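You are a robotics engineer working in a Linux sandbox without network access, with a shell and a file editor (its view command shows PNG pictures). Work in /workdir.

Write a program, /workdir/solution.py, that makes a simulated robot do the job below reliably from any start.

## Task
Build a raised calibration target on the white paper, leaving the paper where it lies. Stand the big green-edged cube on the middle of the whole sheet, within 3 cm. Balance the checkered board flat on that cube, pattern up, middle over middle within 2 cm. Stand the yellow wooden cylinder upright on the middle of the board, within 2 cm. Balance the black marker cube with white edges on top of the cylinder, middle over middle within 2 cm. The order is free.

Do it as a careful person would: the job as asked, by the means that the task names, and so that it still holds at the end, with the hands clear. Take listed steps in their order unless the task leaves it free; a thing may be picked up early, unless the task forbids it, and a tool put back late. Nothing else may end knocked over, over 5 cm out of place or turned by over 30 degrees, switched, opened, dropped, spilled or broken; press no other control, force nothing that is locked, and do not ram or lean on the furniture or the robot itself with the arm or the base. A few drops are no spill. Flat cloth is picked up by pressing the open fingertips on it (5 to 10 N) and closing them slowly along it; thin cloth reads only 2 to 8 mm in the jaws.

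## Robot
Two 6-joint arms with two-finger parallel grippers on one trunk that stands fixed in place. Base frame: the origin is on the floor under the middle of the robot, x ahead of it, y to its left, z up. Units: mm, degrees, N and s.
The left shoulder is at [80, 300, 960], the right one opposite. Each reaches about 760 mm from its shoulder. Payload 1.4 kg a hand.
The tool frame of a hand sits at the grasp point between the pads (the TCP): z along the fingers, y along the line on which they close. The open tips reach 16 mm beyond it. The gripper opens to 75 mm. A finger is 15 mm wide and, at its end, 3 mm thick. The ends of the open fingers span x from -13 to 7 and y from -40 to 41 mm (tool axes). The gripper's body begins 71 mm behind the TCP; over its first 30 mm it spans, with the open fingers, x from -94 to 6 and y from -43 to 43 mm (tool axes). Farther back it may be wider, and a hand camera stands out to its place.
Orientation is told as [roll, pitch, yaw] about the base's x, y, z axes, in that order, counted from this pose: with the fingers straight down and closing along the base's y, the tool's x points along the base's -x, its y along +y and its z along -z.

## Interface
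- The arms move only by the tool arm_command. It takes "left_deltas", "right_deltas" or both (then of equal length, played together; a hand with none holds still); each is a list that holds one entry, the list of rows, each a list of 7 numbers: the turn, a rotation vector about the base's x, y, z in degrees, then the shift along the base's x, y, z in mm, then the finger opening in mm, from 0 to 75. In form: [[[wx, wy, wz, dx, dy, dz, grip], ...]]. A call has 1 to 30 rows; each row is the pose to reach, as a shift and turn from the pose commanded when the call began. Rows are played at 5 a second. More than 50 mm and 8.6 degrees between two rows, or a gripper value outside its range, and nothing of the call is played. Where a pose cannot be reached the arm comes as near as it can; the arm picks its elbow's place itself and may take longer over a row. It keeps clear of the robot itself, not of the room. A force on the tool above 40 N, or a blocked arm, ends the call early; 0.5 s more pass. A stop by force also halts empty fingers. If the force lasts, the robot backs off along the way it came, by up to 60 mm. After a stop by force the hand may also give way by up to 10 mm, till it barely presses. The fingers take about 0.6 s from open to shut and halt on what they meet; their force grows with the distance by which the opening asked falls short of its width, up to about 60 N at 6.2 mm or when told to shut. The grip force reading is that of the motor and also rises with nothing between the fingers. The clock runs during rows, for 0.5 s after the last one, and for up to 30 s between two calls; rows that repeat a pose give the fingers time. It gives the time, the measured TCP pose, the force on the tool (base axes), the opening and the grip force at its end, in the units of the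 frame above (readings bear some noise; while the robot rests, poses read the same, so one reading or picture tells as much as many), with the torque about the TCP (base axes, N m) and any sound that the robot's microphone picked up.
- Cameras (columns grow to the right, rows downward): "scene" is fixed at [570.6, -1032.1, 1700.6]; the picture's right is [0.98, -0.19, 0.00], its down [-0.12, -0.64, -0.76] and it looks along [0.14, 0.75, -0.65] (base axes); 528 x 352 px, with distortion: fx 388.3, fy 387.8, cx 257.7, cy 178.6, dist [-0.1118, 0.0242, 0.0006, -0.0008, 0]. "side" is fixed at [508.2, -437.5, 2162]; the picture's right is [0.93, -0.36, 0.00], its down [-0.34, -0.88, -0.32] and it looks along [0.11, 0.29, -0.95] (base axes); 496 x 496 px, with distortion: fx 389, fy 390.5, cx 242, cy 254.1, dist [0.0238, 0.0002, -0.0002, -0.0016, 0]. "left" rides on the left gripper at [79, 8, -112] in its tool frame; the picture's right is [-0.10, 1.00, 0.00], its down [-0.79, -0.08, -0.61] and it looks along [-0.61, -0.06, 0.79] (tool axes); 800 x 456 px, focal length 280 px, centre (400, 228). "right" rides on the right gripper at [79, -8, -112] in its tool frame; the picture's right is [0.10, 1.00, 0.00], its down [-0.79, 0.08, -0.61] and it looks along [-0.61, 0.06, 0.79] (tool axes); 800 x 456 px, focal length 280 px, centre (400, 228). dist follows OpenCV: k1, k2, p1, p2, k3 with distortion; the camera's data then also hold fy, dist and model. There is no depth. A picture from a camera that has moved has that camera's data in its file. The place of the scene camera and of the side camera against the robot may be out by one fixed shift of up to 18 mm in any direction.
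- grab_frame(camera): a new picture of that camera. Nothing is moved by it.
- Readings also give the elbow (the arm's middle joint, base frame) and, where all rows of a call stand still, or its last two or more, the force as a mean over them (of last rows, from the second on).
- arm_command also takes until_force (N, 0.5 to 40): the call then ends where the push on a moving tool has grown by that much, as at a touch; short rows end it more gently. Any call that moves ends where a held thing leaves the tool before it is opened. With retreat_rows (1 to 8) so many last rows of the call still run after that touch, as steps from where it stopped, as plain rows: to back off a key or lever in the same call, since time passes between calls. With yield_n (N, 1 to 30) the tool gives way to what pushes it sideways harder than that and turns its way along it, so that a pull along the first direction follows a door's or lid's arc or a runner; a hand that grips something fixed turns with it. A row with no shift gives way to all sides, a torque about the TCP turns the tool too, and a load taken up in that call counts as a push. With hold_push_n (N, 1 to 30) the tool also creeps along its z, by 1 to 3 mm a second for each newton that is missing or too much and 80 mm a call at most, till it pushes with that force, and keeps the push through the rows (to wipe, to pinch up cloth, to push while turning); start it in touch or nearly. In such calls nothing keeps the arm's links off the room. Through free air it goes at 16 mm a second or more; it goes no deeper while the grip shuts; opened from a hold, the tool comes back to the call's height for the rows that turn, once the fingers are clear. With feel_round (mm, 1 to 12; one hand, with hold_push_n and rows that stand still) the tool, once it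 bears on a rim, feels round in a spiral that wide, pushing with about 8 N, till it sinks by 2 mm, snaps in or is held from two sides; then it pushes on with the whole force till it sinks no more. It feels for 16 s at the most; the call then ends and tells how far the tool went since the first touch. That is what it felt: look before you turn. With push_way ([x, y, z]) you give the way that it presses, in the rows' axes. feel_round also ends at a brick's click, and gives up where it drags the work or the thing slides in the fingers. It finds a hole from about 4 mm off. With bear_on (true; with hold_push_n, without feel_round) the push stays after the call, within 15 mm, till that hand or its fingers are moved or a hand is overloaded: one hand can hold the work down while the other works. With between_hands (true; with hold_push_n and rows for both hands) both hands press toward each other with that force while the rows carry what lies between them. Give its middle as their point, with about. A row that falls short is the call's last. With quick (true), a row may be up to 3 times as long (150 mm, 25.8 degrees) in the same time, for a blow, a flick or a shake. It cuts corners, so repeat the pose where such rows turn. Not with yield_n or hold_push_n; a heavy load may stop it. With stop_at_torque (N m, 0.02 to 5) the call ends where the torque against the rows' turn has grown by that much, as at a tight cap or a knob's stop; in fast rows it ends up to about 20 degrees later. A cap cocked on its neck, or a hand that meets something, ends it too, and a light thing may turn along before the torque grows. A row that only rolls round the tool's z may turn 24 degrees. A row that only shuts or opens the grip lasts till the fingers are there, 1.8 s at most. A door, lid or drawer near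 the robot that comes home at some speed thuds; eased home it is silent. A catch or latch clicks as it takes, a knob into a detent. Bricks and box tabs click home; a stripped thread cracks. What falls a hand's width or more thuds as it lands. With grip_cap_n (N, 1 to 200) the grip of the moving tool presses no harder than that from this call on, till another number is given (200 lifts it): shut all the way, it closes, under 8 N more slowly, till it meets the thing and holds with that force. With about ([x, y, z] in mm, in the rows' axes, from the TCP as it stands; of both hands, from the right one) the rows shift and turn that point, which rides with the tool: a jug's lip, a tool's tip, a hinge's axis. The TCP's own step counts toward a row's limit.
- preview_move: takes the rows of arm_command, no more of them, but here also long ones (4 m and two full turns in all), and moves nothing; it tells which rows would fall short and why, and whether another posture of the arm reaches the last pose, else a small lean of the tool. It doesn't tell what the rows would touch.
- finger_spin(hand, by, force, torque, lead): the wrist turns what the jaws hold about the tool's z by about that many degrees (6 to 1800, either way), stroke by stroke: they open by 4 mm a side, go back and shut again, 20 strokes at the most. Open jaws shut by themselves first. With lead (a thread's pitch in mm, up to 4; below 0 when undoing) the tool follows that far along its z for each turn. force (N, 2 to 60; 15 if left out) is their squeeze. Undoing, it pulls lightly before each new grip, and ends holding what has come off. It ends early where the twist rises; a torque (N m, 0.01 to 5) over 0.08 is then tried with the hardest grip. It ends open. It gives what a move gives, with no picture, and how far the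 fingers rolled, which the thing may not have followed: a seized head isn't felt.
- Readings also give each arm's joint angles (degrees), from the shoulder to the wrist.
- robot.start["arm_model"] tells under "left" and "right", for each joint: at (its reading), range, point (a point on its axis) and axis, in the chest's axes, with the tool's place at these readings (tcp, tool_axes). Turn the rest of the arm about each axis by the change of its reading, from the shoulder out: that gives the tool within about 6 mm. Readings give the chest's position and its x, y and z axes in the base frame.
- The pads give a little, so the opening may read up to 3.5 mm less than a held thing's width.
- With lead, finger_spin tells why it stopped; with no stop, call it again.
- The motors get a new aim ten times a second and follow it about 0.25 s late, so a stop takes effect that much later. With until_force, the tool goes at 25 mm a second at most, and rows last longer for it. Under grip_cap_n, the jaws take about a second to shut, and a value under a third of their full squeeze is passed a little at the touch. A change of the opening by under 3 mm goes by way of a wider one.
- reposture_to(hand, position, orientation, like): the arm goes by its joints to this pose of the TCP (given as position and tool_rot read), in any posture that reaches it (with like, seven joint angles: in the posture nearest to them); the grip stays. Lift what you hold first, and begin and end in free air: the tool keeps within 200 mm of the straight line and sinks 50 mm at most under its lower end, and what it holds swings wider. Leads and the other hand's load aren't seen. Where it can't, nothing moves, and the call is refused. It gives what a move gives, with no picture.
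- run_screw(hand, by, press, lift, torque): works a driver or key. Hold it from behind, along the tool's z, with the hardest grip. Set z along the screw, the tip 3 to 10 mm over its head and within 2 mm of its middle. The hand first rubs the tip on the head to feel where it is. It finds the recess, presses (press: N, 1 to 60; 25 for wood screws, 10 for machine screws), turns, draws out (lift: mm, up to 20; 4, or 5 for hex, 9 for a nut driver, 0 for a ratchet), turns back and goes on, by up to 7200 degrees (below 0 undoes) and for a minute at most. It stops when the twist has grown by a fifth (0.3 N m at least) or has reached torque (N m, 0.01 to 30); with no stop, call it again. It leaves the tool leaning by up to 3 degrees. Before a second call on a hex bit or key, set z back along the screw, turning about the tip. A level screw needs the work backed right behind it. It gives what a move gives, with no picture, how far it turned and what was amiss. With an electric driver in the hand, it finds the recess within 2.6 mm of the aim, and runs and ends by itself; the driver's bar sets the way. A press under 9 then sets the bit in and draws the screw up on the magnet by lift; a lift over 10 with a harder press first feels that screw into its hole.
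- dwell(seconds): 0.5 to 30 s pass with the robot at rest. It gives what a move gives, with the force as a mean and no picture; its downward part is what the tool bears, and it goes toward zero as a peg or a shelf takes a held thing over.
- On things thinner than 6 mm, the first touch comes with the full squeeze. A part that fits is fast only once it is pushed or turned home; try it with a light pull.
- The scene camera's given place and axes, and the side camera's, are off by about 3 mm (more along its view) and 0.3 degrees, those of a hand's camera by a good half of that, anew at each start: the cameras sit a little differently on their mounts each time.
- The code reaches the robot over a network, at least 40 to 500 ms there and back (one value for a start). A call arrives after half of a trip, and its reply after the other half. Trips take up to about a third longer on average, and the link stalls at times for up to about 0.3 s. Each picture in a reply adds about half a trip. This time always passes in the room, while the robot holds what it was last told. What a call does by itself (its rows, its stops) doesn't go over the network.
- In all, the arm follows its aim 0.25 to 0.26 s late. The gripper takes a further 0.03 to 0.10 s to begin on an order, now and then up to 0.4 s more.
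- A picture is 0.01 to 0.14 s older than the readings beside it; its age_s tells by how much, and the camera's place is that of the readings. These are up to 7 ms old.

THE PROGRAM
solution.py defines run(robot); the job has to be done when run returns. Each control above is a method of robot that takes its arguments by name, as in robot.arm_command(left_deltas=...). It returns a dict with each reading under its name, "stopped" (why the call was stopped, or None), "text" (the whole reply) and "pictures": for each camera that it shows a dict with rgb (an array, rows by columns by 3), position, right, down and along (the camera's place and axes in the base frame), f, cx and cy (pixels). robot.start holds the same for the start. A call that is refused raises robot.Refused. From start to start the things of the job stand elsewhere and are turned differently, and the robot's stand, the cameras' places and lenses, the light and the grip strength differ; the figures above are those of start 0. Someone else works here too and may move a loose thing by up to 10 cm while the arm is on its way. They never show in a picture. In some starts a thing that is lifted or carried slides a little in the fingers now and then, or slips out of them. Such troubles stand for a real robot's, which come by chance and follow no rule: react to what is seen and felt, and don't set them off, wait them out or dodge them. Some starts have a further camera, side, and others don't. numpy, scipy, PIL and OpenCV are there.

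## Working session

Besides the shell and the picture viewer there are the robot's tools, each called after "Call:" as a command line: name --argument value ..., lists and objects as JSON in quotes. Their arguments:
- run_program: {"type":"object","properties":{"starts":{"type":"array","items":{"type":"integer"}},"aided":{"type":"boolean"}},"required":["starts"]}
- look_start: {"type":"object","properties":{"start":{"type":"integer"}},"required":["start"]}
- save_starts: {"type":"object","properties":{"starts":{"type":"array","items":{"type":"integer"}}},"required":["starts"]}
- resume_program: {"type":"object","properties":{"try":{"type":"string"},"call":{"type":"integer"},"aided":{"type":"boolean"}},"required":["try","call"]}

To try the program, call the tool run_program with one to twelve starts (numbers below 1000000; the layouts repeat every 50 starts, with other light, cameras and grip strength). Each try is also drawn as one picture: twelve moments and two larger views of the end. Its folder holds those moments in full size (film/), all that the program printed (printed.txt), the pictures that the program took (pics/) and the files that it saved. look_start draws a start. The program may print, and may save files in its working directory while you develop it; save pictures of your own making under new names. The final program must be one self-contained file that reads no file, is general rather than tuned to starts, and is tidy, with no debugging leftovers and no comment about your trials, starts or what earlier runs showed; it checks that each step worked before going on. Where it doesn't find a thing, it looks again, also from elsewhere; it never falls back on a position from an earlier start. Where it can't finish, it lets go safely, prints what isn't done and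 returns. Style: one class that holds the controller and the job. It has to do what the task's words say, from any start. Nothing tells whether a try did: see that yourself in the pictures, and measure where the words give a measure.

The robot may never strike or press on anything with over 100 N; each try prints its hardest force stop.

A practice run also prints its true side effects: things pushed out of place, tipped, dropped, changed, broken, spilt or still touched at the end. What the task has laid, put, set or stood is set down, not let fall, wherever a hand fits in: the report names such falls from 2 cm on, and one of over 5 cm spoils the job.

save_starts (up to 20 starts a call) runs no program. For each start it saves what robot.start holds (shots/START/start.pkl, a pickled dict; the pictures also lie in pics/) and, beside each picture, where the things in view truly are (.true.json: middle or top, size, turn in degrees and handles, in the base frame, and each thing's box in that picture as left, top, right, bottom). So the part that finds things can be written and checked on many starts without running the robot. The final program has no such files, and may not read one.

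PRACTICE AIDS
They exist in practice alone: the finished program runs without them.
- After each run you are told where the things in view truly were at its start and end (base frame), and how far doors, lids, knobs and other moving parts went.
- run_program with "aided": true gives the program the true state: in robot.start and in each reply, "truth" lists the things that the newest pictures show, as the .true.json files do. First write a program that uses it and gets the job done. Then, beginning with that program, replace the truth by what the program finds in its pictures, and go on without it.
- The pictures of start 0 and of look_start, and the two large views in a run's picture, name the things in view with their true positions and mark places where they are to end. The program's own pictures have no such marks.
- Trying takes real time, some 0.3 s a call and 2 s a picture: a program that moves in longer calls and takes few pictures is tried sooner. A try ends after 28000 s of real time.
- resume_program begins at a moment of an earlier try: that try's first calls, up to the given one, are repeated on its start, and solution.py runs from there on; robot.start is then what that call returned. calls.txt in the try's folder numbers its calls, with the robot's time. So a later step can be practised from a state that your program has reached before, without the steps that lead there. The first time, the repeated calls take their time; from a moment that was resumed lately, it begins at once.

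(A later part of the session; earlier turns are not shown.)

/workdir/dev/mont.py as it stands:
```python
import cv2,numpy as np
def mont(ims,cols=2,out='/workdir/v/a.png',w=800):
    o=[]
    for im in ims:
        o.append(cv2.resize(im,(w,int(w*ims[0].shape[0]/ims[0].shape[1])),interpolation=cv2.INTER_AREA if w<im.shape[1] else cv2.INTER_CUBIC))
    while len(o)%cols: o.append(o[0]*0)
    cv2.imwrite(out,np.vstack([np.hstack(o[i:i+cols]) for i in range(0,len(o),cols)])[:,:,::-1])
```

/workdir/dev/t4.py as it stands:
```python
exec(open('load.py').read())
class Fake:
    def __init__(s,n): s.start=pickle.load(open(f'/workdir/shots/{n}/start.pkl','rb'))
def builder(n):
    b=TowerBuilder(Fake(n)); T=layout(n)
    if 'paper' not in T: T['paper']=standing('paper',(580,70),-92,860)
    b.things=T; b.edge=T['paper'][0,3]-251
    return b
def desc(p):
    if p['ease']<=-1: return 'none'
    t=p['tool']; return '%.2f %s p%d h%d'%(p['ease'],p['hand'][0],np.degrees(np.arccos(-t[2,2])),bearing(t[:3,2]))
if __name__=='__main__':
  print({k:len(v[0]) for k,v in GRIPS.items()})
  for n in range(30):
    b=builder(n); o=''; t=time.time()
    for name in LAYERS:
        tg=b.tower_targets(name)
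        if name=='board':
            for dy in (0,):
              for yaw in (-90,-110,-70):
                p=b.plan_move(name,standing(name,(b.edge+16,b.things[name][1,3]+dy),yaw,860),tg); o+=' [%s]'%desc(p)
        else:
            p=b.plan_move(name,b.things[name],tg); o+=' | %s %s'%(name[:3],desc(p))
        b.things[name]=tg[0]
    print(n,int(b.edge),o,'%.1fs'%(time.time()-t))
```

```bash
cd /workdir/dev; cat p6_job.py devwrap.py load.py; cat t5.py
```

```text
    # ------------------------------------------------------------ finding things

    def look_at(self, point, *wanted, hands=SIDE):
        """Looks at a point with the free hand that sees it best. Gives the names of the things seen."""
        views = {hand: self.viewpoint(hand, point) for hand in hands if hand not in self.held}
        hand = min(views, key=lambda hand: views[hand][1], default=None)
        if hand is None or views[hand][1] == np.inf:
            return set()
        self.travel(hand, views[hand][0])
        return self.look(hand, *wanted)

    def sweep(self, wanted, points):
        """Looks at one point after the other until the wanted things have been seen."""
        missing = set(wanted)
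        for point in points:
            if missing:
                missing -= self.look_at(np.array([*point, BENCH_Z + 20][:3]), *missing)
        return missing

    def find(self, name):
        """Looks for a thing where it should be, then round about, then all over the bench."""
        near = [self.things[name][:3, 3]] if name in self.things else []
        near += [place[:2] + step for place in near for step in ((0, 0), (-90, 0), (0, 110), (0, -110), (110, 0))]
        if self.sweep([name], near + SEARCH_POINTS):
            self.things.pop(name, None)
            raise RuntimeError(f"the {LABEL[name]} is not to be seen")

    def find_edge(self):
        """Measures the bench's front edge, beside the board."""
        nearest = min(pose[0, 3] for pose in self.things.values())
        for ahead, aside in product((0, 50, -50), (0, 120, -80)):
            x = self.edge + 20 if self.edge > NEAREST_EDGE else nearest - 20
            if "edge" in self.look_at(np.array([x - ahead, self.things["board"][1, 3] + aside, BENCH_Z]), "edge"):
                return
        raise RuntimeError("the bench's front edge is not to be seen")

    def survey(self):
        """Raises the hands, then calibrates both arms while they look the bench over."""
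        for hand in SIDE:
            self.glide(hand, rise(110) @ self.tool(hand), FAST)
            self.follow(hand, joint_path(self.joints(hand), PARKED[hand]), FAST)
        for hand, side in SIDE.items():
            for x, y in SURVEY_POINTS:
                self.look_at(np.array([x, y * side, BENCH_Z]), hands=[hand])
            self.park(hand)

    # ------------------------------------------------------------ handling things

    def holds(self, hand, name):
        return -7 < self.width(hand) - GRIP_WIDTH[name] < 6

    def stays(self, hand, name, before):
        """Looks at a thing again, with the other hand if need be; False if it is no longer at `before`."""
        if name not in self.look(hand, name):
            if name not in self.look_at(before[:3, 3], name, hands=[OTHER[hand]]):
                raise RuntimeError(f"the {LABEL[name]} is not where it was")
            self.park(OTHER[hand])
        step = step_between(before, likest(name, self.things[name], before))
        return np.linalg.norm(step[:3]) < 8 and np.linalg.norm(step[3:]) < 6

    def following(self, name, before):
        """The motion that takes a thing from where it was thought to be to where it is."""
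        return likest(name, self.things[name], before) @ inverse(before)

    def pull_board(self, plan):
        """Draws the board over the front edge."""
        hand, (start, end), before = plan["hand"], plan["stroke"], self.things["board"]
        self.park(OTHER[hand])
        self.travel(hand, self.joints_for(hand, rise(HOOK_LIFT) @ start))
        if not self.stays(hand, "board", before):
            return
        start = self.following("board", before) @ start
        self.glide_exactly(hand, rise(18) @ start, SLOW, 2)
        self.glide_exactly(hand, start, CREEPING, 2)
        self.glide(hand, end, SLOW)
        short = self.tool(hand)[0, 3] - end[0, 3]
        if short > 2:
            self.glide(hand, shift([-min(short, 6), 0, 0]) @ end, CREEPING)
        self.glide(hand, shift([6, 0, 2]) @ end, SLOW)
        self.assume("board", self.resting("board", end @ inverse(shift([-HOOK_GAP, 0, 0]) @ start) @ before),
                    [10, 10, 0.4, 0.25, 0.25, 6])
        self.glide(hand, shift([6, 0, HOOK_LIFT]) @ end, SLOW)
        self.find_edge()

    def pick(self, plan):
        """Takes a thing and lifts it; False if it has been moved and the plan is out of date."""
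        hand, name, tool = plan["hand"], plan["name"], plan["tool"]
        before = self.things[name]
        self.park(OTHER[hand])
        self.set_fingers(hand, APPROACH_WIDTH[name])
        above = rise(BACK_OFF if name == "board" else 0)
        self.travel(hand, within_limits(self.joints_for(hand, above @ tool @ rise(-BACK_OFF))))
        if not self.stays(hand, name, before):
            return False
        self.glide_exactly(hand, self.following(name, before) @ tool @ rise(-BACK_OFF + 10), SLOW, 2.5)
        self.glide_exactly(hand, self.following(name, before) @ tool, SLOW)
        if name != "board" and not self.stays(hand, name, before):
            self.glide(hand, self.tool(hand) @ rise(-BACK_OFF), SLOW)
            return False
        seat = inverse(self.tool(hand)) @ likest(name, self.things[name], tool @ inverse(plan["grip"]))
        hold = inverse(plan["grip"])
        hold[[0, 2], 3] = seat[[0, 2], 3]
        self.set_fingers(hand, *np.linspace(APPROACH_WIDTH[name], GRIP_WIDTH[name] - 8, 6)[1:], 0, 0)
        self.held[hand] = name, inverse(hold)
        del self.things[name]
        sunk = max(BENCH_Z - bottom_of(name, self.scene()[name]), 0)
        self.glide(hand, rise(LIFT + sunk) @ self.tool(hand), SLOW)
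        if not self.holds(hand, name):
            raise RuntimeError(f"the {LABEL[name]} is not in the fingers")
        return True

    def check_grip(self, hand):
        """Sees how the thing sits in the fingers; the board can only be seen by the other hand."""
        name = self.held[hand][0]
        if not self.holds(hand, name):
            raise RuntimeError(f"the {LABEL[name]} has left the fingers")
        self.look(hand)
        if name == "board":
            self.look_at(self.scene()[name][:3, 3], hands=[OTHER[hand]])

    def aim(self, hand, targets):
        """The tool pose that puts the held thing on the easiest of the targets."""
        name, grip = self.held[hand]
        ease, target = self.place_options(hand, name, targets, grip[None], self.world(hand, parked=True))
        if ease[0] < 0:
            raise RuntimeError(f"the {LABEL[name]} cannot be set down as it is held")
        return target[0]

    def place(self, hand, targets=None):
        """Sets the held thing down on one of the targets, or on the tower, and draws back."""
        name = self.held[hand][0]
        target = self.aim(hand, self.tower_targets(name) if targets is None else targets)
        self.travel(hand, within_limits(self.joints_for(hand, rise(LIFT) @ target @ self.held[hand][1])))
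        for _ in range(4):
            self.check_grip(hand)
            options = self.tower_targets(name) if targets is None else targets
            near = np.argsort([np.linalg.norm(step_between(target, option)[3:]) for option in options])[:3]
            target = self.aim(hand, options[near])
            miss = step_between(self.scene()[name], rise(8) @ target)
            if np.linalg.norm(miss[:3]) < 3.5 and np.linalg.norm(miss[3:]) < 2.5:
                break
            if np.hypot(*miss[:2]) > 30:
                raise RuntimeError(f"the place for the {LABEL[name]} has moved")
            self.glide_exactly(hand, rise(8) @ target @ self.held[hand][1], SLOW)
        self.glide(hand, rise(-1) @ target @ self.held[hand][1], CREEPING)
        self.release(hand)

    def release(self, hand):
        name = self.held[hand][0]
        pose = self.scene()[name]
        self.set_fingers(hand, *np.linspace(GRIP_WIDTH[name] - 2, APPROACH_WIDTH[name], 5), APPROACH_WIDTH[name])
        del self.held[hand]
        self.assume(name, self.resting(name, pose), [4, 4, 0.4, 0.25, 0.25, 4])
        self.glide(hand, self.tool(hand) @ rise(-BACK_OFF), SLOW)
        if name not in self.look(hand, name):
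            self.find(name)

    # ------------------------------------------------------------ the job

    def offset(self, name):
        """How far a layer is from the middle of its support; infinite if it does not stand on it."""
        below = SUPPORT[name]
        if name not in self.things or below not in self.things:
            return np.inf
        pose, support = likest(name, self.things[name], np.eye(4)), self.things[below]
        offset = float(np.hypot(*(pose - support)[:2, 3]))
        stands = tilt(pose) < 8 and abs(bottom_of(name, pose) - top_of(below, support)) < 6 and offset < 60
        return offset if stands and (below == "paper" or self.offset(below) < np.inf) else np.inf

    def next_layer(self):
        """The lowest layer that is not good enough; the uppermost one is set right while that is easy."""
        for name, upper in zip(LAYERS, LAYERS[1:] + (None,)):
            covered = upper is not None and self.offset(upper) < np.inf
            lenient = covered or self.placings[name] > 2
            if self.offset(name) > (ALLOWED_OFFSET if lenient else WANTED_OFFSET)[name]:
                return name
        return None

    def work(self):
        """Does one step; False when nothing is left to do."""
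        for hand in list(self.held):
            self.place(hand)
        for name in ("paper",) + LAYERS:
            if name not in self.things:
                self.find(name)
        if self.edge == NEAREST_EDGE:
            self.find_edge()
        name = self.next_layer()
        if name is None:
            return False
        plan = self.plan_step(name)
        if "stroke" in plan:
            self.pull_board(plan)
        elif self.pick(plan):
            self.place(plan["hand"], plan["targets"] if plan.get("relay") else None)
            self.placings[name] += not plan.get("relay")
        return True

    def recover(self):
        raise SystemExit

    def build(self):
        self.survey()
        for _ in range(30):
            try:
                if not self.work():
                    break
            except RuntimeError as trouble:
                print(f"Setback: {trouble}.")
                self.recover()
        for hand in SIDE:
            self.park(hand)


def run(robot):
    TowerBuilder(robot).build()


import pickle, time, traceback
np.set_printoptions(precision=1,suppress=True,linewidth=200)
def true_things(T):
    o={}
    for t in T or []:
        n={'calibration board':'board','marker cube':'marker','wooden cylinder':'cylinder','paper sheet':'paper','test cube':'green'}.get(t['name'])
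        if n=='green' and t['size'][0]<50: n='blue' if t['size'][0]>35 else None
        if n: o[n]=t
    return o
class Spy:
    def __init__(s,r): s.r=r; s.start=r.start; s.Refused=r.Refused; s.n=0; s.last=None
    def arm_command(s,**k): s.n+=1; return s.r.arm_command(**k)
    def grab_frame(s,**k): s.n+=1; s.last=s.r.grab_frame(**k); return s.last
class Dev(TowerBuilder):
    log=[]; k=0
    def say(s,*a): print('[%d %.0fs]'%(s.robot.n,s.reading['time_s']),*a,flush=True)
    def look(s,hand,*w):
        import copy
        state=copy.deepcopy({k:v for k,v in s.__dict__.items() if k not in ('robot','view','reading')}); state['reading']={k:v for k,v in s.reading.items() if k!='pictures'}
        held=dict(s.held); seen=super().look(hand,*w); T=true_things(s.robot.last.get('truth')); sc=s.scene(); o=''
        for n in SIZE:
            if n in seen:
                o+=' '+n[:3]
                if n in T: o+=str(sc[n][:3,3]-T[n]['centre'])+('t%d/%s'%(tilt(likest(n,sc[n],np.eye(4))),T[n].get('tilt')) if T[n].get('tilt') else '')
        for h,(n,g) in s.held.items(): o+=' grip%s'%step_between(inverse(held[h][1]),inverse(g))
        if 'edge' in seen: o+=' edge %.1f'%s.edge
        pic=s.robot.last['pictures'][hand]; im=pic['rgb'].copy()
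        for n,p in sc.items():
            for j,(ch,e) in enumerate(edge_sets(s.view,n,p)):
                for u in project(s.view,e[:,:3])[0] if len(e) else []: cv2.circle(im,(int(round(u[0])),int(round(u[1]))),0,((255,0,0) if n in seen else (0,0,255)),-1)
        cv2.putText(im,'%d %s'%(s.k,hand),(5,445),0,.7,(255,255,0),2)
        cv2.imwrite('look%02d.jpg'%s.k,im[:,:,::-1],[cv2.IMWRITE_JPEG_QUALITY,92])
        pickle.dump(dict(state=state,hand=hand,wanted=w,pic=pic,truth=T),open('look%02d.pkl'%s.k,'wb'))
        s.say('look%d'%s.k,hand[0],o); s.k+=1
        return seen
    def tell(s,tag,hand,tool):
        s.say('  ',tag,hand[0],'miss',step_between(tool,s.tool(hand)),'F',np.array(s.reading[hand+'_ft_force']).round(),'w',s.width(hand),'at',tool[:3,3].round(),'sag',s.sag[hand])
    def glide(s,hand,tool,speed): super().glide(hand,tool,speed); s.tell('glide',hand,tool)
    def travel(s,hand,goal): super().travel(hand,goal); s.tell('travel',hand,s.links(hand,goal)[-1])
    def set_fingers(s,hand,*o): super().set_fingers(hand,*o); s.say('   fingers',hand[0],o[-1],s.width(hand),s.reading[hand+'_grip_force'])
    def plan_step(s,name):
        p=super().plan_step(name); t=p['stroke'][0] if 'stroke' in p else p['tool']
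        s.say('PLAN',p['name'],'pull' if 'stroke' in p else 'relay' if p.get('relay') else 'direct',p['hand'],'ease %.2f pitch %d heading %d'%(p['ease'],np.degrees(np.arccos(-t[2,2])),bearing(t[:3,2])),'offsets',np.array([s.offset(n) for n in LAYERS]),'grip',p['grip'][:3,3] if 'grip' in p else '')
        return p
def run(robot):
    b=Dev(Spy(robot))
    try: b.build()
    except SystemExit: pass
    b.say('END offsets',np.array([b.offset(n) for n in LAYERS]),'errors',b.errors)
import pickle,sys,glob,json,time,os
D=os.path.dirname(os.path.abspath(__file__)) if '__file__' in globals() else '/workdir/dev'
exec(compile(''.join(open(f).read() for f in sorted(glob.glob('/workdir/dev/p[0-9]_*.py'))),'/workdir/v/all.py','exec'))
open('/workdir/v/all.py','w').write(''.join(open(f).read() for f in sorted(glob.glob('/workdir/dev/p[0-9]_*.py'))))
np.set_printoptions(precision=1,suppress=True,linewidth=170)
from mont import mont
def true_things(T):
    o={}
    for t in T:
        n={'calibration board':'board','marker cube':'marker','wooden cylinder':'cylinder','paper sheet':'paper','test cube':'green'}.get(t['name'])
        if n=='green' and t['size'][0]<50: n='blue' if t['size'][0]>35 else None
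        if n=='paper':
            c=np.array(t['own_corners']); d=c[1]-c[0]+c[2]-c[3]; o[n]=shift(np.r_[t['centre'][:2],860.25])@about('z',bearing(d))
        elif n: o[n]=shift(t['centre'])@about('z',t.get('yaw',0))
    return o
def layout(n):
    T=[]
    for f in glob.glob(f'/workdir/shots/{n}/pics/*.true.json'):
        j=json.load(open(f)); T+=j if isinstance(j,list) else j.get('things',j.get('truth'))
    return true_things(T)
def draw(rgb,view,things):
    im=cv2.resize(rgb,None,fx=2,fy=2,interpolation=cv2.INTER_CUBIC)
    for n,p in things.items():
        for k,(ch,e) in enumerate(edge_sets(view,n,p)):
            if len(e):
                for u in project(view,e[:,:3])[0]: cv2.circle(im,(int(u[0]*2+1),int(u[1]*2+1)),1,(255,0,0) if k==0 else (0,0,255),-1)
    return im
exec(open('t4.py').read().split("if __name__")[0])
# dry run of the planner and the routes, without pictures
for n in map(int,sys.argv[1:]) if len(sys.argv)>1 else range(30):
    b=builder(n); o=''; t=time.time(); Q={h:PARKED[h].copy() for h in SIDE}; b.joints=lambda h:Q[h]
    def go(h,T):
        global o
        q=T if T.shape==(6,) else within_limits(b.joints_for(h,T))
        try:
            p=b.route(h,q); o+=' z%d'%(b.links(h,p)[-1][:,2,3].max())
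        except RuntimeError as e: o+=' NOROUTE'
        Q[h]=q
    try:
      for k in range(12):
        name=b.next_layer()
        if name is None: break
        p=b.plan_step(name); h=p['hand']; name=p['name']
        Q[OTHER[h]]=PARKED[OTHER[h]]
        if 'stroke' in p:
            s,e=p['stroke']; o+=' | pull %.2f %s p%d'%(p['ease'],h[0],np.degrees(np.arccos(-s[2,2]))); go(h,rise(50)@s)
            b.things['board']=standing('board',(b.edge+16,b.things['board'][1,3]),-90,860); Q[h]=b.joints_for(h,rise(50)@e)
        else:
            o+=' | %s%s %s'%(name[:3],'*' if p.get('relay') else '',desc(p))
            go(h,rise(60*(name=='board'))@p['tool']@rise(-60)); Q[h]=b.joints_for(h,rise(50 if name=='board' else 30)@p['tool']); b.held[h]=name,p['grip']; del b.things[name]
            tg=b.aim(h,p['targets']); go(h,rise(30)@tg@p['grip']); del b.held[h]; b.things[name]=tg; Q[h]=b.joints_for(h,tg@p['grip']@rise(-60))
            if p.get('relay'): o+=' ->%s'%tg[:2,3]
    except RuntimeError as e: o+=' FAIL %s'%e
    print(n,o,'%.1fs'%(time.time()-t))
```

```bash
cd /workdir; ls runs; cat runs/007_start0/printed.txt | cut -c1-220 | head -230
```

```text
003_start0
004_start0
005_start1
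005_start14
005_start3
006_start7
007_start0
008_start0
008_start1
[1 2s]    glide l miss [ 0.4  0.5 -2.   0.   0.7  0. ] F [-4.  0. -3.] w 75.3 at [306. 302. 995.] sag [0. 0. 0. 0. 0. 0.]
[3 6s]    glide r miss [-1.1  0.  -0.7 -0.   0.4  0. ] F [-3.  1. -4.] w 75.0 at [ 303. -299.  994.] sag [0. 0. 0. 0. 0. 0.]
[5 12s]    travel l miss [-0.7  1.1  1.3  0.1 -0.   0.2] F [-10.   1.  -5.] w 75.3 at [466. 272. 984.] sag [-0.1  0.2  0.1 -0.2 -0.1 -0.1]
[6 12s] look0 l  pap[-10.3  -1.6   0.3] gre[-2.   4.9 -0. ]
[7 15s]    travel l miss [-0.5 -1.4 -1.5 -0.2  0.1 -0.2] F [-12.   2.  -6.] w 75.3 at [ 533.  249. 1020.] sag [-0.   0.4 -0.7  0.2  0.1 -0.1]
[8 15s] look1 l  pap[-2.7  2.3  0.3]
[9 18s]    travel l miss [ 0.7  1.5 -0.2  0.3 -0.1 -0. ] F [ 8. -2.  4.] w 75.3 at [ 498.   89. 1020.] sag [-0.1  0.2 -0.4  0.1 -0.2  0.2]
[10 18s] look2 l  pap[-2.3  2.   0.3] boa[-2.5  1.   0. ] mar[-1.9  1.8 -0.1] cyl[-0.7 -2.3 -0. ]
[11 23s]    travel l miss [ 1.8 -1.6 -2.5 -0.2  0.2  0.2] F [10. -4.  4.] w 75.3 at [439.  87. 981.] sag [-0.2 -0.4  0.   0.2  0.1 -0. ]
[12 23s] look3 l  pap[-2.5  3.   0.4] boa[-1.4  0.6  0. ] mar[-1.7  1.6 -0.1]
[13 27s]    travel l miss [ 0.8  0.7  3.1  0.4 -0.  -0.1] F [3. 2. 2.] w 75.3 at [ 305.  509. 1034.] sag [ 0.  -0.5  0.7 -0.1 -0.2  0.1]
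[14 30s]    travel r miss [-1.8  0.6  0.2  0.4  0.1  0. ] F [-8. -0. -4.] w 75.0 at [ 466. -273.  984.] sag [ 0.1  0.4 -0.6  0.1 -0.4 -0. ]
[15 30s] look4 r  pap[4.2 4.1 0.2] boa[6.4 1.4 0.1] mar[ 4.8  2.2 -0. ] cyl[ 8.  2. -0.]
[16 33s]    travel r miss [ 1.9  0.  -0.  -0.1 -0.5 -0.1] F [ 9. -0.  4.] w 75.0 at [ 533. -250. 1020.] sag [ 0.   0.6 -1.   0.8 -0.2  0. ]
[17 33s] look5 r  pap[4.7 4.1 0.3] cyl[ 9.1  1.9 -0. ] blu[11.2  2.8 -0.1]
[18 36s]    travel r miss [-1.6 -0.7  0.5 -0.4  0.8  0.3] F [6. 1. 3.] w 75.0 at [ 498.  -89. 1020.] sag [ 0.  -1.3  2.9 -2.1 -0.4 -0.3]
[19 36s] look6 r  pap[5.6 4.  0.3] gre[4.6 2.9 0.1] mar[ 6.1  3.  -0.1] blu[10.3  2.5 -0.2]
[20 39s]    travel r miss [-3.2 -2.6 -9.4 -0.3  0.4  0.1] F [-5. -4. -4.] w 75.0 at [440. -87. 981.] sag [ 0.1 -0.3 -1.   0.2 -0.3 -0.5]
[21 39s] look7 r  pap[5.8 3.9 0.3] boa[6.8 2.3 0.2] gre[4.7 2.8 0.1] mar[ 6.2  2.8 -0.1] cyl[ 8.8  2.1 -0. ] blu[10.3  2.2 -0.2]
[22 43s]    travel r miss [ 1.  -1.3  7.7 -0.7 -0.6 -0.9] F [ 3. -1.  4.] w 75.0 at [ 313. -515. 1045.] sag [-0.2 -0.1  0.3 -0.2  0.5  0.3]
[23 46s]    travel r miss [-2.6 -0.4 -0.3  0.8  0.   0.4] F [-7. -1. -5.] w 75.0 at [ 389. -249.  984.] sag [ 0.2  0.6 -0.7  0.1 -0.3 -0.3]
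[24 46s] look8 r  pap[5.9 4.  0.3] boa[6.7 2.6 0.2] gre[5.  3.  0.1] mar[ 6.3  3.1 -0.1] edge 386.0
[24 46s] PLAN green direct left ease 1.06 pitch 44 heading -85 offsets [inf inf inf inf] grip [0. 0. 3.]
[25 50s]    travel r miss [ 1.4 -1.8  3.2 -0.4  0.2 -0.4] F [ 2.  0. -0.] w 75.0 at [ 313. -516. 1047.] sag [-0.   0.1  0.4 -0.4  0.3 -0.1]
[26 51s]    fingers l 75.0 75.3 0.2
[27 56s]    travel l miss [-3.2  0.6  0.8  0.   0.2  0.4] F [-6. -3. -1.] w 75.3 at [420. 263. 936.] sag [-0.1  0.2 -0.1 -0.  -0.2 -0.2]
[28 56s] look9 l  pap[5.8 3.9 0.3] gre[5.  2.9 0. ]
[29 59s]    glide l miss [ 1.3 -0.3  0.8 -0.2 -0.5 -0. ] F [0. 1. 2.] w 75.3 at [420. 256. 929.] sag [-0.1  0.2 -0.1 -0.  -0.2 -0.2]
[30 61s]    glide l miss [-0.5 -0.8 -0.9 -0.2 -0.1 -0.2] F [-1.  0.  2.] w 75.3 at [423. 221. 893.] sag [-0.2  0.3 -0.1  0.3  0.  -0.1]
[31 61s] look10 l  pap[5.9 3.9 0.3] gre[5.  2.8 0. ]
[32 65s]    fingers l 0 59.4 59.2
[33 67s]    glide l miss [-3.7  1.3 -8.   0.6  1.9  0.2] F [ 0.  0. -4.] w 59.4 at [422. 220. 922.] sag [-0.1  0.3 -0.4  0.5  0.3  0.1]
[34 72s]    travel l miss [ -4.4   2.  -15.8   1.3   2.3   0.2] F [ 9. -4.  0.] w 59.4 at [636.  23. 923.] sag [-0.  -1.8  1.3 -1.7 -0.1  0.1]
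[35 72s] look11 l  pap[6.2 4.  0.3] gre[ 6.2  4.5 -0.3]t2/3 cyl[ 8.7  2.  -0.1] blu[ 9.6  2.2 -0.1] grip[-0.8  0.8 -1.3  0.2 -0.6  0.3]
[36 74s]    glide l miss [-2.4  1.8 -4.3  0.2  0.2  0.1] F [12. -4. -1.] w 59.4 at [637.  23. 899.] sag [-0.  -1.8  1.3 -1.7 -0.1  0.1]
[37 76s]    glide l miss [-0.6 -1.   8.6 -0.4 -0.4 -0.1] F [-12.   7.  -4.] w 59.4 at [637.  23. 899.] sag [-0.  -0.8 -1.4 -0.3 -0.3  0.1]
[38 77s]    glide l miss [ 1.8  1.1  1.9 -0.  -0.4  0.3] F [-0.  0. -0.] w 59.4 at [637.  23. 899.] sag [-0.  -0.1 -1.  -0.8 -0.1  0. ]
[39 79s]    glide l miss [-3.8 -0.3 -6.5  0.3  1.1 -0.2] F [-15.   7.  -4.] w 59.4 at [637.  23. 899.] sag [-0.1 -0.  -0.8 -0.7 -0.3  0. ]
[40 80s]    glide l miss [ 4.3  0.8  4.1 -0.1 -0.8  0.2] F [-12.   5.  -4.] w 59.4 at [637.  23. 899.] sag [ 0.  -0.3 -1.2 -1.1 -0.1 -0. ]
[41 80s] look12 l  pap[6.3 4.2 0.2] gre[ 6.8  4.9 -0.2]t0/1 cyl[ 8.9  1.9 -0.2] blu[ 9.8  2.3 -0. ] grip[-1.2 -0.6 -0.4 -0.  -0.1  0.1]
[42 83s]    glide l miss [-1.8 -2.9  3.  -0.3 -0.2  0.1] F [-8.  4. -3.] w 59.4 at [637.  24. 898.] sag [-0.2 -0.8  0.3 -1.4 -0.3  0.1]
[43 84s]    glide l miss [-0.2 -0.2 -0.1  0.1 -0.  -0. ] F [ 1. -1.  0.] w 59.4 at [637.  24. 898.] sag [ 0.2  0.1 -0.9 -0.7 -0.5 -0.4]
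[44 84s] look13 l  pap[6.4 4.3 0.2] gre[ 5.9  5.2 -0.1]t0/1 cyl[ 9.   1.7 -0.2] blu[9.9 2.3 0. ] grip[ 1.   0.4  0.7 -0.  -0.1 -0.1]
[45 87s]    glide l miss [ 1.7  0.3 -7.8 -0.2  0.4 -0.6] F [ 2. -0. -1.] w 59.4 at [637.  23. 899.] sag [ 0.2  0.1 -0.9 -0.7 -0.6 -0.3]
[46 89s]    glide l miss [-2.1  2.4 -7.2  0.6  0.9  0.1] F [ 1.  0. -2.] w 59.4 at [637.  23. 899.] sag [-0.1 -1.  -0.6 -0.3  0.3  0.2]
[47 90s]    glide l miss [ 2.7 -2.1 10.  -0.8 -1.1  0.2] F [16. -7.  0.] w 59.4 at [637.  23. 899.] sag [-0.1 -1.4 -0.9 -0.7  0.1  0.3]
[48 92s]    glide l miss [-2.8  2.3 -3.3  0.3  0.8 -0. ] F [ 4. -2.  0.] w 59.4 at [637.  23. 899.] sag [-0.1 -1.  -0.1 -0.6  0.1 -0.1]
[49 94s]    glide l miss [ 1.3 -2.1  3.5  0.  -0.7  0.2] F [-8.  5. -4.] w 59.4 at [637.  23. 899.] sag [-0.2 -0.7 -1.  -0.8  0.3 -0. ]
[50 94s] look14 l  pap[6.5 4.3 0.2] gre[ 6.2  5.  -0.6] cyl[ 8.9  1.5 -0.3] blu[9.7 2.1 0.1] grip[-0.2  0.4 -0.6 -0.1  0.2 -0. ]
[51 96s]    glide l miss [ 0.1 -0.5  0.6 -0.1  0.1 -0.2] F [ 8. -4.  1.] w 59.4 at [637.  23. 899.] sag [ 0.1 -0.6 -0.7 -0.5 -0.3 -0.2]
[52 98s]    glide l miss [ 1.8 -0.7  1.3 -0.1 -0.6 -0.1] F [10. -5.  0.] w 59.4 at [637.  23. 890.] sag [ 0.  -0.8 -0.2 -0.8 -0.1 -0.1]
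[53 100s]    fingers l 75.0 75.1 0.0
[54 103s]    glide l miss [ 3.7 -2.2  4.3 -0.3 -1.4 -0.1] F [ 7. -4.  1.] w 75.1 at [604.  44. 938.] sag [ 0.  -0.8 -0.2 -0.8 -0.1 -0.1]
[55 103s] look15 l  pap[5.9 5.  0.3] gre[6.2 5.1 0.3] cyl[ 9.1  0.9 -0.3] blu[10.   1.5  0.2]
[55 103s] PLAN board pull right ease 1.04 pitch 22 heading 0 offsets [1.4 inf inf inf] grip 
[56 108s]    travel l miss [ 3.2  1.5  7.   1.3 -1.3 -0.1] F [4. 2. 2.] w 75.1 at [ 313.  509. 1035.] sag [ 0.3 -0.1  0.1 -0.  -0.3 -0.2]
[57 111s]    travel r miss [-2.3  1.1 -0.6  0.3  0.6 -0.1] F [-7. -0. -2.] w 75.0 at [ 506. -255.  933.] sag [-0.1  0.1  0.3 -0.9  0.1  0.2]
[58 111s] look16 r  pap[5.7 5.  0.3] boa[7.1 2.2 0.2] gre[6.3 4.7 0.2] cyl[ 9.1  1.3 -0.3]
[59 114s]    glide r miss [ 2.7 -0.   0.7  0.2 -0.8  0.3] F [ 0. -1.  2.] w 75.0 at [ 506. -254.  901.] sag [-0.1  0.1  0.3 -0.9  0.1  0.2]
[60 115s]    glide r miss [-0.7  1.2 -0.5  0.2  0.1  0.1] F [-6.  0. -1.] w 75.0 at [ 506. -254.  901.] sag [ 0.   0.3  0.1  0.1 -0.1 -0.2]
[61 118s]    glide r miss [-0.1 -1.6  0.5 -0.2 -0.  -0.2] F [0. 0. 1.] w 75.0 at [ 506. -254.  883.] sag [-0.1  0.3 -0.1  0.1 -0.3 -0.1]
[62 120s]    glide r miss [ 6.1 -1.2 -1.9 -0.1 -0.6  0. ] F [ 5.  1. -0.] w 75.0 at [ 463. -255.  882.] sag [ 0.   0.4 -0.1  0.1 -0.1 -0. ]
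[63 121s]    glide r miss [ 7.  -1.1 -0.5  0.  -1.  -0. ] F [ 4. -1.  0.] w 75.0 at [ 457. -255.  882.] sag [ 0.   0.4 -0.1  0.1 -0.1 -0. ]
[64 123s]    glide r miss [-1.3 -0.3 -2.2 -0.1  0.2 -0.1] F [-5. -1. -1.] w 75.0 at [ 469. -255.  884.] sag [ 0.   0.4 -0.1  0.1 -0.1 -0. ]
[65 125s]    glide r miss [-0.6 -1.3 -5.4 -0.   1.  -0.1] F [ 1.  1. -2.] w 75.0 at [ 469. -255.  932.] sag [ 0.   0.4 -0.1  0.1 -0.1 -0. ]
[66 127s]    travel r miss [-0.5 -0.5 -4.1 -0.1  0.7 -0.2] F [-2. -0. -3.] w 75.0 at [ 392. -249.  984.] sag [ 0.1 -0.2 -0.4  0.1 -0.   0.1]
[67 127s] look17 r  pap[5.7 5.  0.3] boa[7.  2.2 0. ] mar[ 6.6  2.9 -0. ] edge 386.1
[67 127s] PLAN board direct left ease 0.93 pitch 75 heading -60 offsets [1.7 inf inf inf] grip [-59. -39.   0.]
[68 131s]    travel r miss [-1.2 -0.4  3.1 -0.3  0.1 -0.3] F [ 4. -0.  3.] w 75.0 at [ 314. -516. 1046.] sag [ 0.1 -0.   0.2 -0.5  0.4  0.1]
[69 132s]    fingers l 52.0 51.8 0.0
[71 140s]    travel l miss [ 1.3  1.7  1.8 -0.3 -0.   0.1] F [ 1. -1.  4.] w 51.8 at [ 334. -146.  944.] sag [ 0.1  0.2 -0.2  0.3 -0.2 -0.3]
[72 140s] look18 l  boa[6.6 2.2 0.1]
[73 143s]    glide l miss [-0.2 -0.3 -0.2  0.2 -0.1  0.3] F [1. 2. 3.] w 51.8 at [ 339. -154.  881.] sag [ 0.1  0.2 -0.2  0.3 -0.2 -0.3]
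[74 145s]    glide l miss [-0.5 -0.5  0.9 -0.1  0.  -0.4] F [-4.  6.  4.] w 51.8 at [ 363. -197.  869.] sag [ 0.2  0.2 -0.  -0.  -0.6 -0.2]
[75 148s]    fingers l 0 17.6 60.2
[76 150s]    glide l miss [ -0.3   3.5 -21.    2.9   1.3  -0.2] F [ 2. -7. -7.] w 17.5 at [ 365. -203.  925.] sag [ 0.2  0.3 -0.1 -0.  -0.1 -0.1]
[77 156s]    travel l miss [ -2.3   2.  -24.1   1.    4.6   0.3] F [ 0. -1.  2.] w 17.5 at [597.  79. 959.] sag [ 0.1 -0.4 -0.7 -3.  -0.3 -0.3]
[78 156s] look19 l  pap[5.7 5.  0.4] gre[6.4 4.7 0.2] grip[0. 0. 0. 0. 0. 0.]
[79 161s]    travel r miss [ 1.5  3.7  0.9  0.4 -0.   0.8] F [-8. -4. -2.] w 75.0 at [ 553.  -12. 1017.] sag [ 0.  -0.8  1.5 -0.7 -0.4 -0.1]
[80 161s] look20 r  pap[5.9 4.8 0.4] boa[4.9 3.9 1.2]t4/4 gre[6.4 4.7 0.2] grip[ 2.2  2.5 -0.3 -0.5  1.1  0.3]
[81 163s]    glide l miss [-1.2 -1.  -3.3  0.2  0.8 -0.3] F [-4.  1.  1.] w 17.5 at [597.  78. 936.] sag [ 0.1 -0.4 -0.7 -3.  -0.3 -0.3]
[82 164s]    glide l miss [ 1.2  1.9 -3.3  0.1  0.5  0.2] F [-2.  1. -0.] w 17.5 at [597.  78. 936.] sag [ 0.1 -0.4 -0.9 -3.   0.  -0.2]
[83 166s]    glide l miss [ 0.2 -0.1 -2.1 -0.   0.2  0.2] F [ 3. -0. -4.] w 17.5 at [597.  78. 936.] sag [-0.1 -0.7 -0.7 -3.   0.1 -0.3]
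[84 167s]    glide l miss [-0.8  1.6 -4.1  0.1  0.6 -0.1] F [ 3. -1. -5.] w 17.5 at [597.  78. 936.] sag [-0.  -1.  -0.6 -2.9 -0.2 -0.4]
[85 169s]    glide l miss [-0.3 -0.4 -1.3  0.1  0.2  0.4] F [ 0.  1. -5.] w 17.5 at [597.  78. 936.] sag [-0.3 -1.3 -0.9 -3.   0.2 -0.5]
[86 169s] look21 l  gre[6.4 4.6 0.2] grip[0. 0. 0. 0. 0. 0.]
[87 171s]    travel r miss [-0.9 -2.  -2.2 -0.1 -0.1 -0.5] F [-6. -4. -4.] w 75.0 at [ 557.  -12. 1021.] sag [ 0.  -0.1 -0.2  0.2  0.   0.1]
[88 171s] look22 r  boa[5.5 3.5 0.9]t0/1 gre[6.4 4.5 0.2] grip[-0.3  0.   0.7  0.  -0.3 -0.1]
[89 174s]    glide l miss [-0.3 -0.8  7.7 -0.1 -1.  -0.3] F [ 1.  1. -2.] w 17.5 at [596.  79. 927.] sag [-0.1 -1.2 -1.  -3.  -0.3 -0.5]
[90 176s]    fingers l 52.0 52.3 0.7
[91 179s]    glide l miss [ 1.4 -2.9 23.3 -0.5 -5.1 -0.8] F [ 4. -1. -4.] w 52.0 at [567. 127. 943.] sag [-0.1 -1.2 -1.  -3.  -0.3 -0.5]
[92 179s] look23 l  boa[7.4 6.2 0.4] gre[8.7 4.2 0. ]
[92 179s] PLAN cylinder direct right ease 1.04 pitch 63 heading -63 offsets [1.6 3.6 inf inf] grip [ 0.  0. 20.]
[94 188s]    travel l miss [10.8  7.4 16.9  3.3 -3.7 -0.7] F [ 2. -0. -2.] w 52.0 at [ 311.  510. 1036.] sag [ 0.1 -0.2 -0.2  0.1 -0.2 -0. ]
[95 189s]    fingers r 75.0 75.0 0.1
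[96 193s]    travel r miss [-2.4  0.9 -0.6  0.1  0.7  0.2] F [-5. -3. -1.] w 75.0 at [ 533. -261.  941.] sag [-0.1  0.  -0.3 -0.4 -0.3  0.1]
[97 193s] look24 r  cyl[ 7.   0.6 -0.4] blu[7.9 0.6 0.1]
[98 195s]    glide r miss [ 2.7  0.5  2.5 -0.2 -0.7 -0. ] F [3. 3. 0.] w 75.0 at [ 537. -269.  937.] sag [-0.1  0.  -0.3 -0.4 -0.3  0.1]
[99 197s]    glide r miss [-1.8 -1.6 -2.5 -0.1  0.8  0.1] F [ 2.  1. -1.] w 75.0 at [ 537. -269.  937.] sag [-0.1 -0.1  0.2 -0.2  0.1  0.1]
[100 198s]    glide r miss [ 4.1  2.1  1.4  0.6 -1.4 -0.1] F [5. 3. 1.] w 75.0 at [ 537. -269.  937.] sag [ 0.  -0.1 -0.1 -0.3 -0.1 -0.3]
[101 200s]    glide r miss [-5.1 -3.4 -1.  -0.6  1.5 -0.3] F [-4. -2. -2.] w 75.0 at [ 537. -269.  937.] sag [-0.  -0.1  0.1  0.8 -0.2  0.1]
[102 201s]    glide r miss [ 3.   1.3  0.7  0.1 -0.7  0.3] F [-2.  1. -2.] w 75.0 at [ 537. -269.  937.] sag [ 0.1 -0.1 -0.  -0.8 -0.   0.2]
[103 203s]    glide r miss [-1.7  0.9 -0.4 -0.  -0.1  0.1] F [2. 1. 2.] w 75.0 at [ 557. -309.  915.] sag [ 0.1 -0.  -0.3  0.5  0.  -0.4]
[104 205s]    glide r miss [-0.2 -0.4  2.2 -0.1  0.3  0. ] F [-5. -1. -1.] w 75.0 at [ 557. -309.  915.] sag [-0.1  0.4 -1.2  1.1  0.1 -0.4]
[105 206s]    glide r miss [ 1.   1.5  0.6  0.3 -0.2 -0. ] F [-1. -0.  1.] w 75.0 at [ 557. -309.  915.] sag [-0.   0.5 -0.7  0.4  0.1 -0.5]
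[106 208s]    glide r miss [ 0.7 -0.8 -1.3  0.1 -0.1 -0.1] F [-0.  0.  0.] w 75.0 at [ 557. -309.  915.] sag [-0.1  0.3 -0.2 -0.1 -0.1 -0.1]
[107 209s]    glide r miss [-2.1  0.7 -1.6  0.   0.4  0. ] F [ 1. -2. -2.] w 75.0 at [ 557. -309.  915.] sag [-0.   0.1 -0.2  0.3 -0.1 -0.2]
[108 209s] look25 r  cyl[ 7.1  0.6 -0.4] blu[8.2 0.6 0.1]
[109 212s]    fingers r 0 34.5 60.7
[110 214s]    glide r miss [ 1.5 -1.3 -3.6 -0.2  0.5  0. ] F [-0.  1. -2.] w 34.5 at [ 555. -310.  943.] sag [-0.1  0.2 -0.5 -0.1 -0.2  0.1]
[112 222s]    travel r miss [-3.1 -3.1  7.4  0.1 -0.5 -0.5] F [-5. -3. -2.] w 34.5 at [ 639.   23. 1021.] sag [-0.1  2.  -2.5  0.5  0.3  0.1]
[113 222s] look26 r  cyl[13.5  8.1 13.1]t1/2 grip[11.3 -1.8  2.  -0.6 -0.9  1.1]
[114 224s]    glide r miss [ 2.1  0.7 -6.7 -0.2  0.8  0.3] F [-3.  0.  0.] w 34.5 at [ 641.   27. 1010.] sag [-0.1  2.  -2.5  0.5  0.3  0.1]
[115 226s]    glide r miss [  1.8   0.6 -10.5  -0.6   0.3  -0.2] F [15.  8.  3.] w 34.5 at [ 641.   27. 1010.] sag [ 0.   0.3 -0.2 -0.8 -0.2  0.1]
[116 228s]    glide r miss [-0.5 -1.1  0.7 -0.1  0.4  0.1] F [10.  6.  1.] w 34.5 at [ 641.   27. 1010.] sag [-0.1 -0.6 -0.5 -0.2  0.2 -0.1]
[117 228s] look27 r  boa[7.3 4.7 0.4] cyl[10.4  7.3  0.1]t1/1 grip[-10.2   1.5  -0.9   0.1  -1.4  -0.2]
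[118 230s]    glide r miss [-0.   2.3 -0.   0.4 -0.4  0.2] F [7. 4. 2.] w 34.5 at [ 639.   22. 1001.] sag [ 0.  -0.7  0.2 -1.1 -0.  -0.1]
[119 231s]    glide r miss [-0.3 -0.1 -0.4 -0.3  0.  -0.1] F [ 2.  1. -0.] w 34.5 at [ 639.   22. 1001.] sag [-0.1 -0.4 -0.8  0.2 -0.1  0.1]
[120 231s] look28 r  boa[7.3 4.3 0.4] cyl[10.5  7.  -0.2]t1/2 grip[-0.1  0.2 -0.4 -0.2 -1.2  0.3]
[121 234s]    glide r miss [-0.2 -1.5  9.   0.2 -0.6  0.1] F [-2. -1. -0.] w 34.5 at [640.  22. 992.] sag [-0.2 -0.5 -0.7  0.   0.1 -0.1]
[122 236s]    fingers r 75.0 74.9 0.0
[123 239s]    glide r miss [ 3.6  0.4  6.1  0.6 -0.8 -0.1] F [6. 3. 1.] w 74.9 at [ 595.   -7. 1031.] sag [-0.2 -0.5 -0.7  0.   0.1 -0.1]
[124 239s] look29 r  boa[6.5 4.2 0.5] cyl[12.3  9.2  0.6]
[124 239s] PLAN marker direct left ease 1.05 pitch 59 heading -4 offsets [1.4 4.5 3.  inf] grip [0. 0. 3.]
[125 244s]    travel r miss [ 1.1 -1.7  8.1 -0.9 -0.8 -0.4] F [ 3. -2.  4.] w 74.9 at [ 314. -514. 1046.] sag [-0.2 -0.1  0.3 -0.1  0.5  0.2]
[126 245s]    fingers l 75.0 74.9 0.1
[127 250s]    travel l miss [-0.5 -1.1  3.4 -0.3  0.2 -0.3] F [0. 0. 3.] w 74.9 at [390. -24. 918.] sag [ 0.1  0.2  0.2 -0.5  0.2 -0.1]
[128 250s] look30 l  pap[3.5 5.1 0.3] gre[7.8 5.  0.1] mar[4.3 2.9 0. ] blu[8.2 1.8 0.1]
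[129 252s]    glide l miss [ 0.9 -0.5  1.6 -0.4 -0.5 -0. ] F [-4.  4.  0.] w 74.9 at [398. -25. 913.] sag [ 0.1  0.2  0.2 -0.5  0.2 -0.1]
[130 254s]    glide l miss [-1.4  1.4 -3.1  0.3  0.2  0.3] F [-0.  0.  0.] w 74.9 at [441. -28. 888.] sag [ 0.1  0.4 -0.2  0.4  0.1  0.1]
[131 256s]    glide l miss [ 1.3 -0.1  0.4  0.2  0.2 -0.2] F [-0. -0. -1.] w 74.9 at [441. -28. 888.] sag [ 0.2  0.2 -0.5  0.4 -0.2 -0.1]
[132 256s] look31 l  mar[4.4 3.  0. ] blu[8.3 1.8 0.2]
[133 259s]    fingers l 0 49.1 58.2
[134 261s]    glide l miss [ -2.5   3.4 -10.6   1.2   1.1  -0.1] F [ 0. -1. -4.] w 49.1 at [442. -29. 918.] sag [ 0.   0.1 -0.1  0.   0.1  0.2]
[135 266s]    travel l miss [-5.4  1.5 -3.5  0.4  1.2  0.4] F [-3. -0. -1.] w 49.1 at [ 643.   20. 1066.] sag [ 0.2  1.1 -1.8 -0.6 -0.3 -0.3]
[136 266s] look32 l  mar[6.  6.7 2.4]t0/1 cyl[10.1  6.7  0.6] blu[10.   2.9  0.1] grip[-0.1  0.6 -0.1 -0.  -0.8  0.1]
[137 268s]    glide l miss [ 4.4  1.2 -5.2  0.1  0.3 -0. ] F [ 3. -1.  1.] w 49.1 at [ 640.   17. 1044.] sag [ 0.2  1.1 -1.8 -0.6 -0.3 -0.3]
[138 270s]    glide l miss [ 2.2  0.1 -4.7  0.1 -0.1  0.1] F [ 8. -4.  2.] w 49.1 at [ 640.   17. 1044.] sag [-0.1 -0.3 -0.3 -0.9  0.1 -0.1]
[139 271s]    glide l miss [-2.4 -2.3 -2.6  0.3  0.6 -0.4] F [-2.  0. -3.] w 49.1 at [ 640.   17. 1044.] sag [-0.2 -0.5 -1.   0.1 -0.1  0. ]
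[140 273s]    glide l miss [-0.4  0.5  0.5  0.1 -0.1  0.2] F [ 9. -4.  2.] w 49.1 at [ 640.   17. 1044.] sag [ 0.  -0.8 -0.6 -0.7  0.1  0.1]
[141 273s] look33 l  boa[6.5 5.3 0.6] mar[6.  6.1 2.5]t0/1 cyl[9.4 5.3 0.3] blu[10.1  2.5  0.1] grip[0.1 0.5 0.2 0.2 0.3 0.1]
[142 275s]    glide l miss [ 1.2  0.2  2.6 -0.1 -0.2  0. ] F [ 7. -3.  2.] w 49.1 at [ 639.   16. 1035.] sag [ 0.1 -0.5 -1.  -0.5 -0.2  0.1]
[143 278s]    fingers l 75.0 74.5 0.0
[144 280s]    glide l miss [ 2.8 -2.2  9.6 -0.6 -1.4 -0. ] F [ 5. -3.  2.] w 74.5 at [ 594.   37. 1072.] sag [ 0.1 -0.5 -1.  -0.5 -0.2  0.1]
[145 280s] look34 l  mar[6.5 5.2 0.4] cyl[9.5 5.9 0.3] blu[10.3  3.   0.1]
[146 285s]    travel l miss [ 4.1  3.9  9.5  1.3 -1.9 -0.2] F [5. 2. 4.] w 74.5 at [ 310.  511. 1035.] sag [-0.2 -0.  -0.2  0.5  0.3  0.3]
[146 285s] END offsets [1.3 4.7 5.8 1.2] errors {'left': array([ 0.2,  0.5,  0.1,  0.6,  1.3,  1.8,  5. ,  0.4,  0.2,  0.2, -0.5,  0. ,  1. ,  0.6,  0.3,  0. ,  0. , -0. ,  0. ,  0. ,  0. ,  0.1,  0. , -0.1]), 'right': a
```

```bash
cd /workdir/dev; cat mont.py; python - <<'E'
exec(open('load.py').read())
ims=[cv2.imread(f'/workdir/runs/007_start0/look{k}.jpg')[:,:,::-1] for k in (25,26,27,29)]
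ims=[cv2.resize(i[60:400,200:600],None,fx=2,fy=2,interpolation=cv2.INTER_CUBIC) for i in ims]
im=np.vstack([np.hstack(ims[:2]),np.hstack(ims[2:])]); cv2.imwrite('/workdir/v/a.png',im[:,:,::-1])
E
```

```text
import cv2,numpy as np
def mont(ims,cols=2,out='/workdir/v/a.png',w=800):
    o=[]
    for im in ims:
        o.append(cv2.resize(im,(w,int(w*ims[0].shape[0]/ims[0].shape[1])),interpolation=cv2.INTER_AREA if w<im.shape[1] else cv2.INTER_CUBIC))
    while len(o)%cols: o.append(o[0]*0)
    cv2.imwrite(out,np.vstack([np.hstack(o[i:i+cols]) for i in range(0,len(o),cols)])[:,:,::-1])
```

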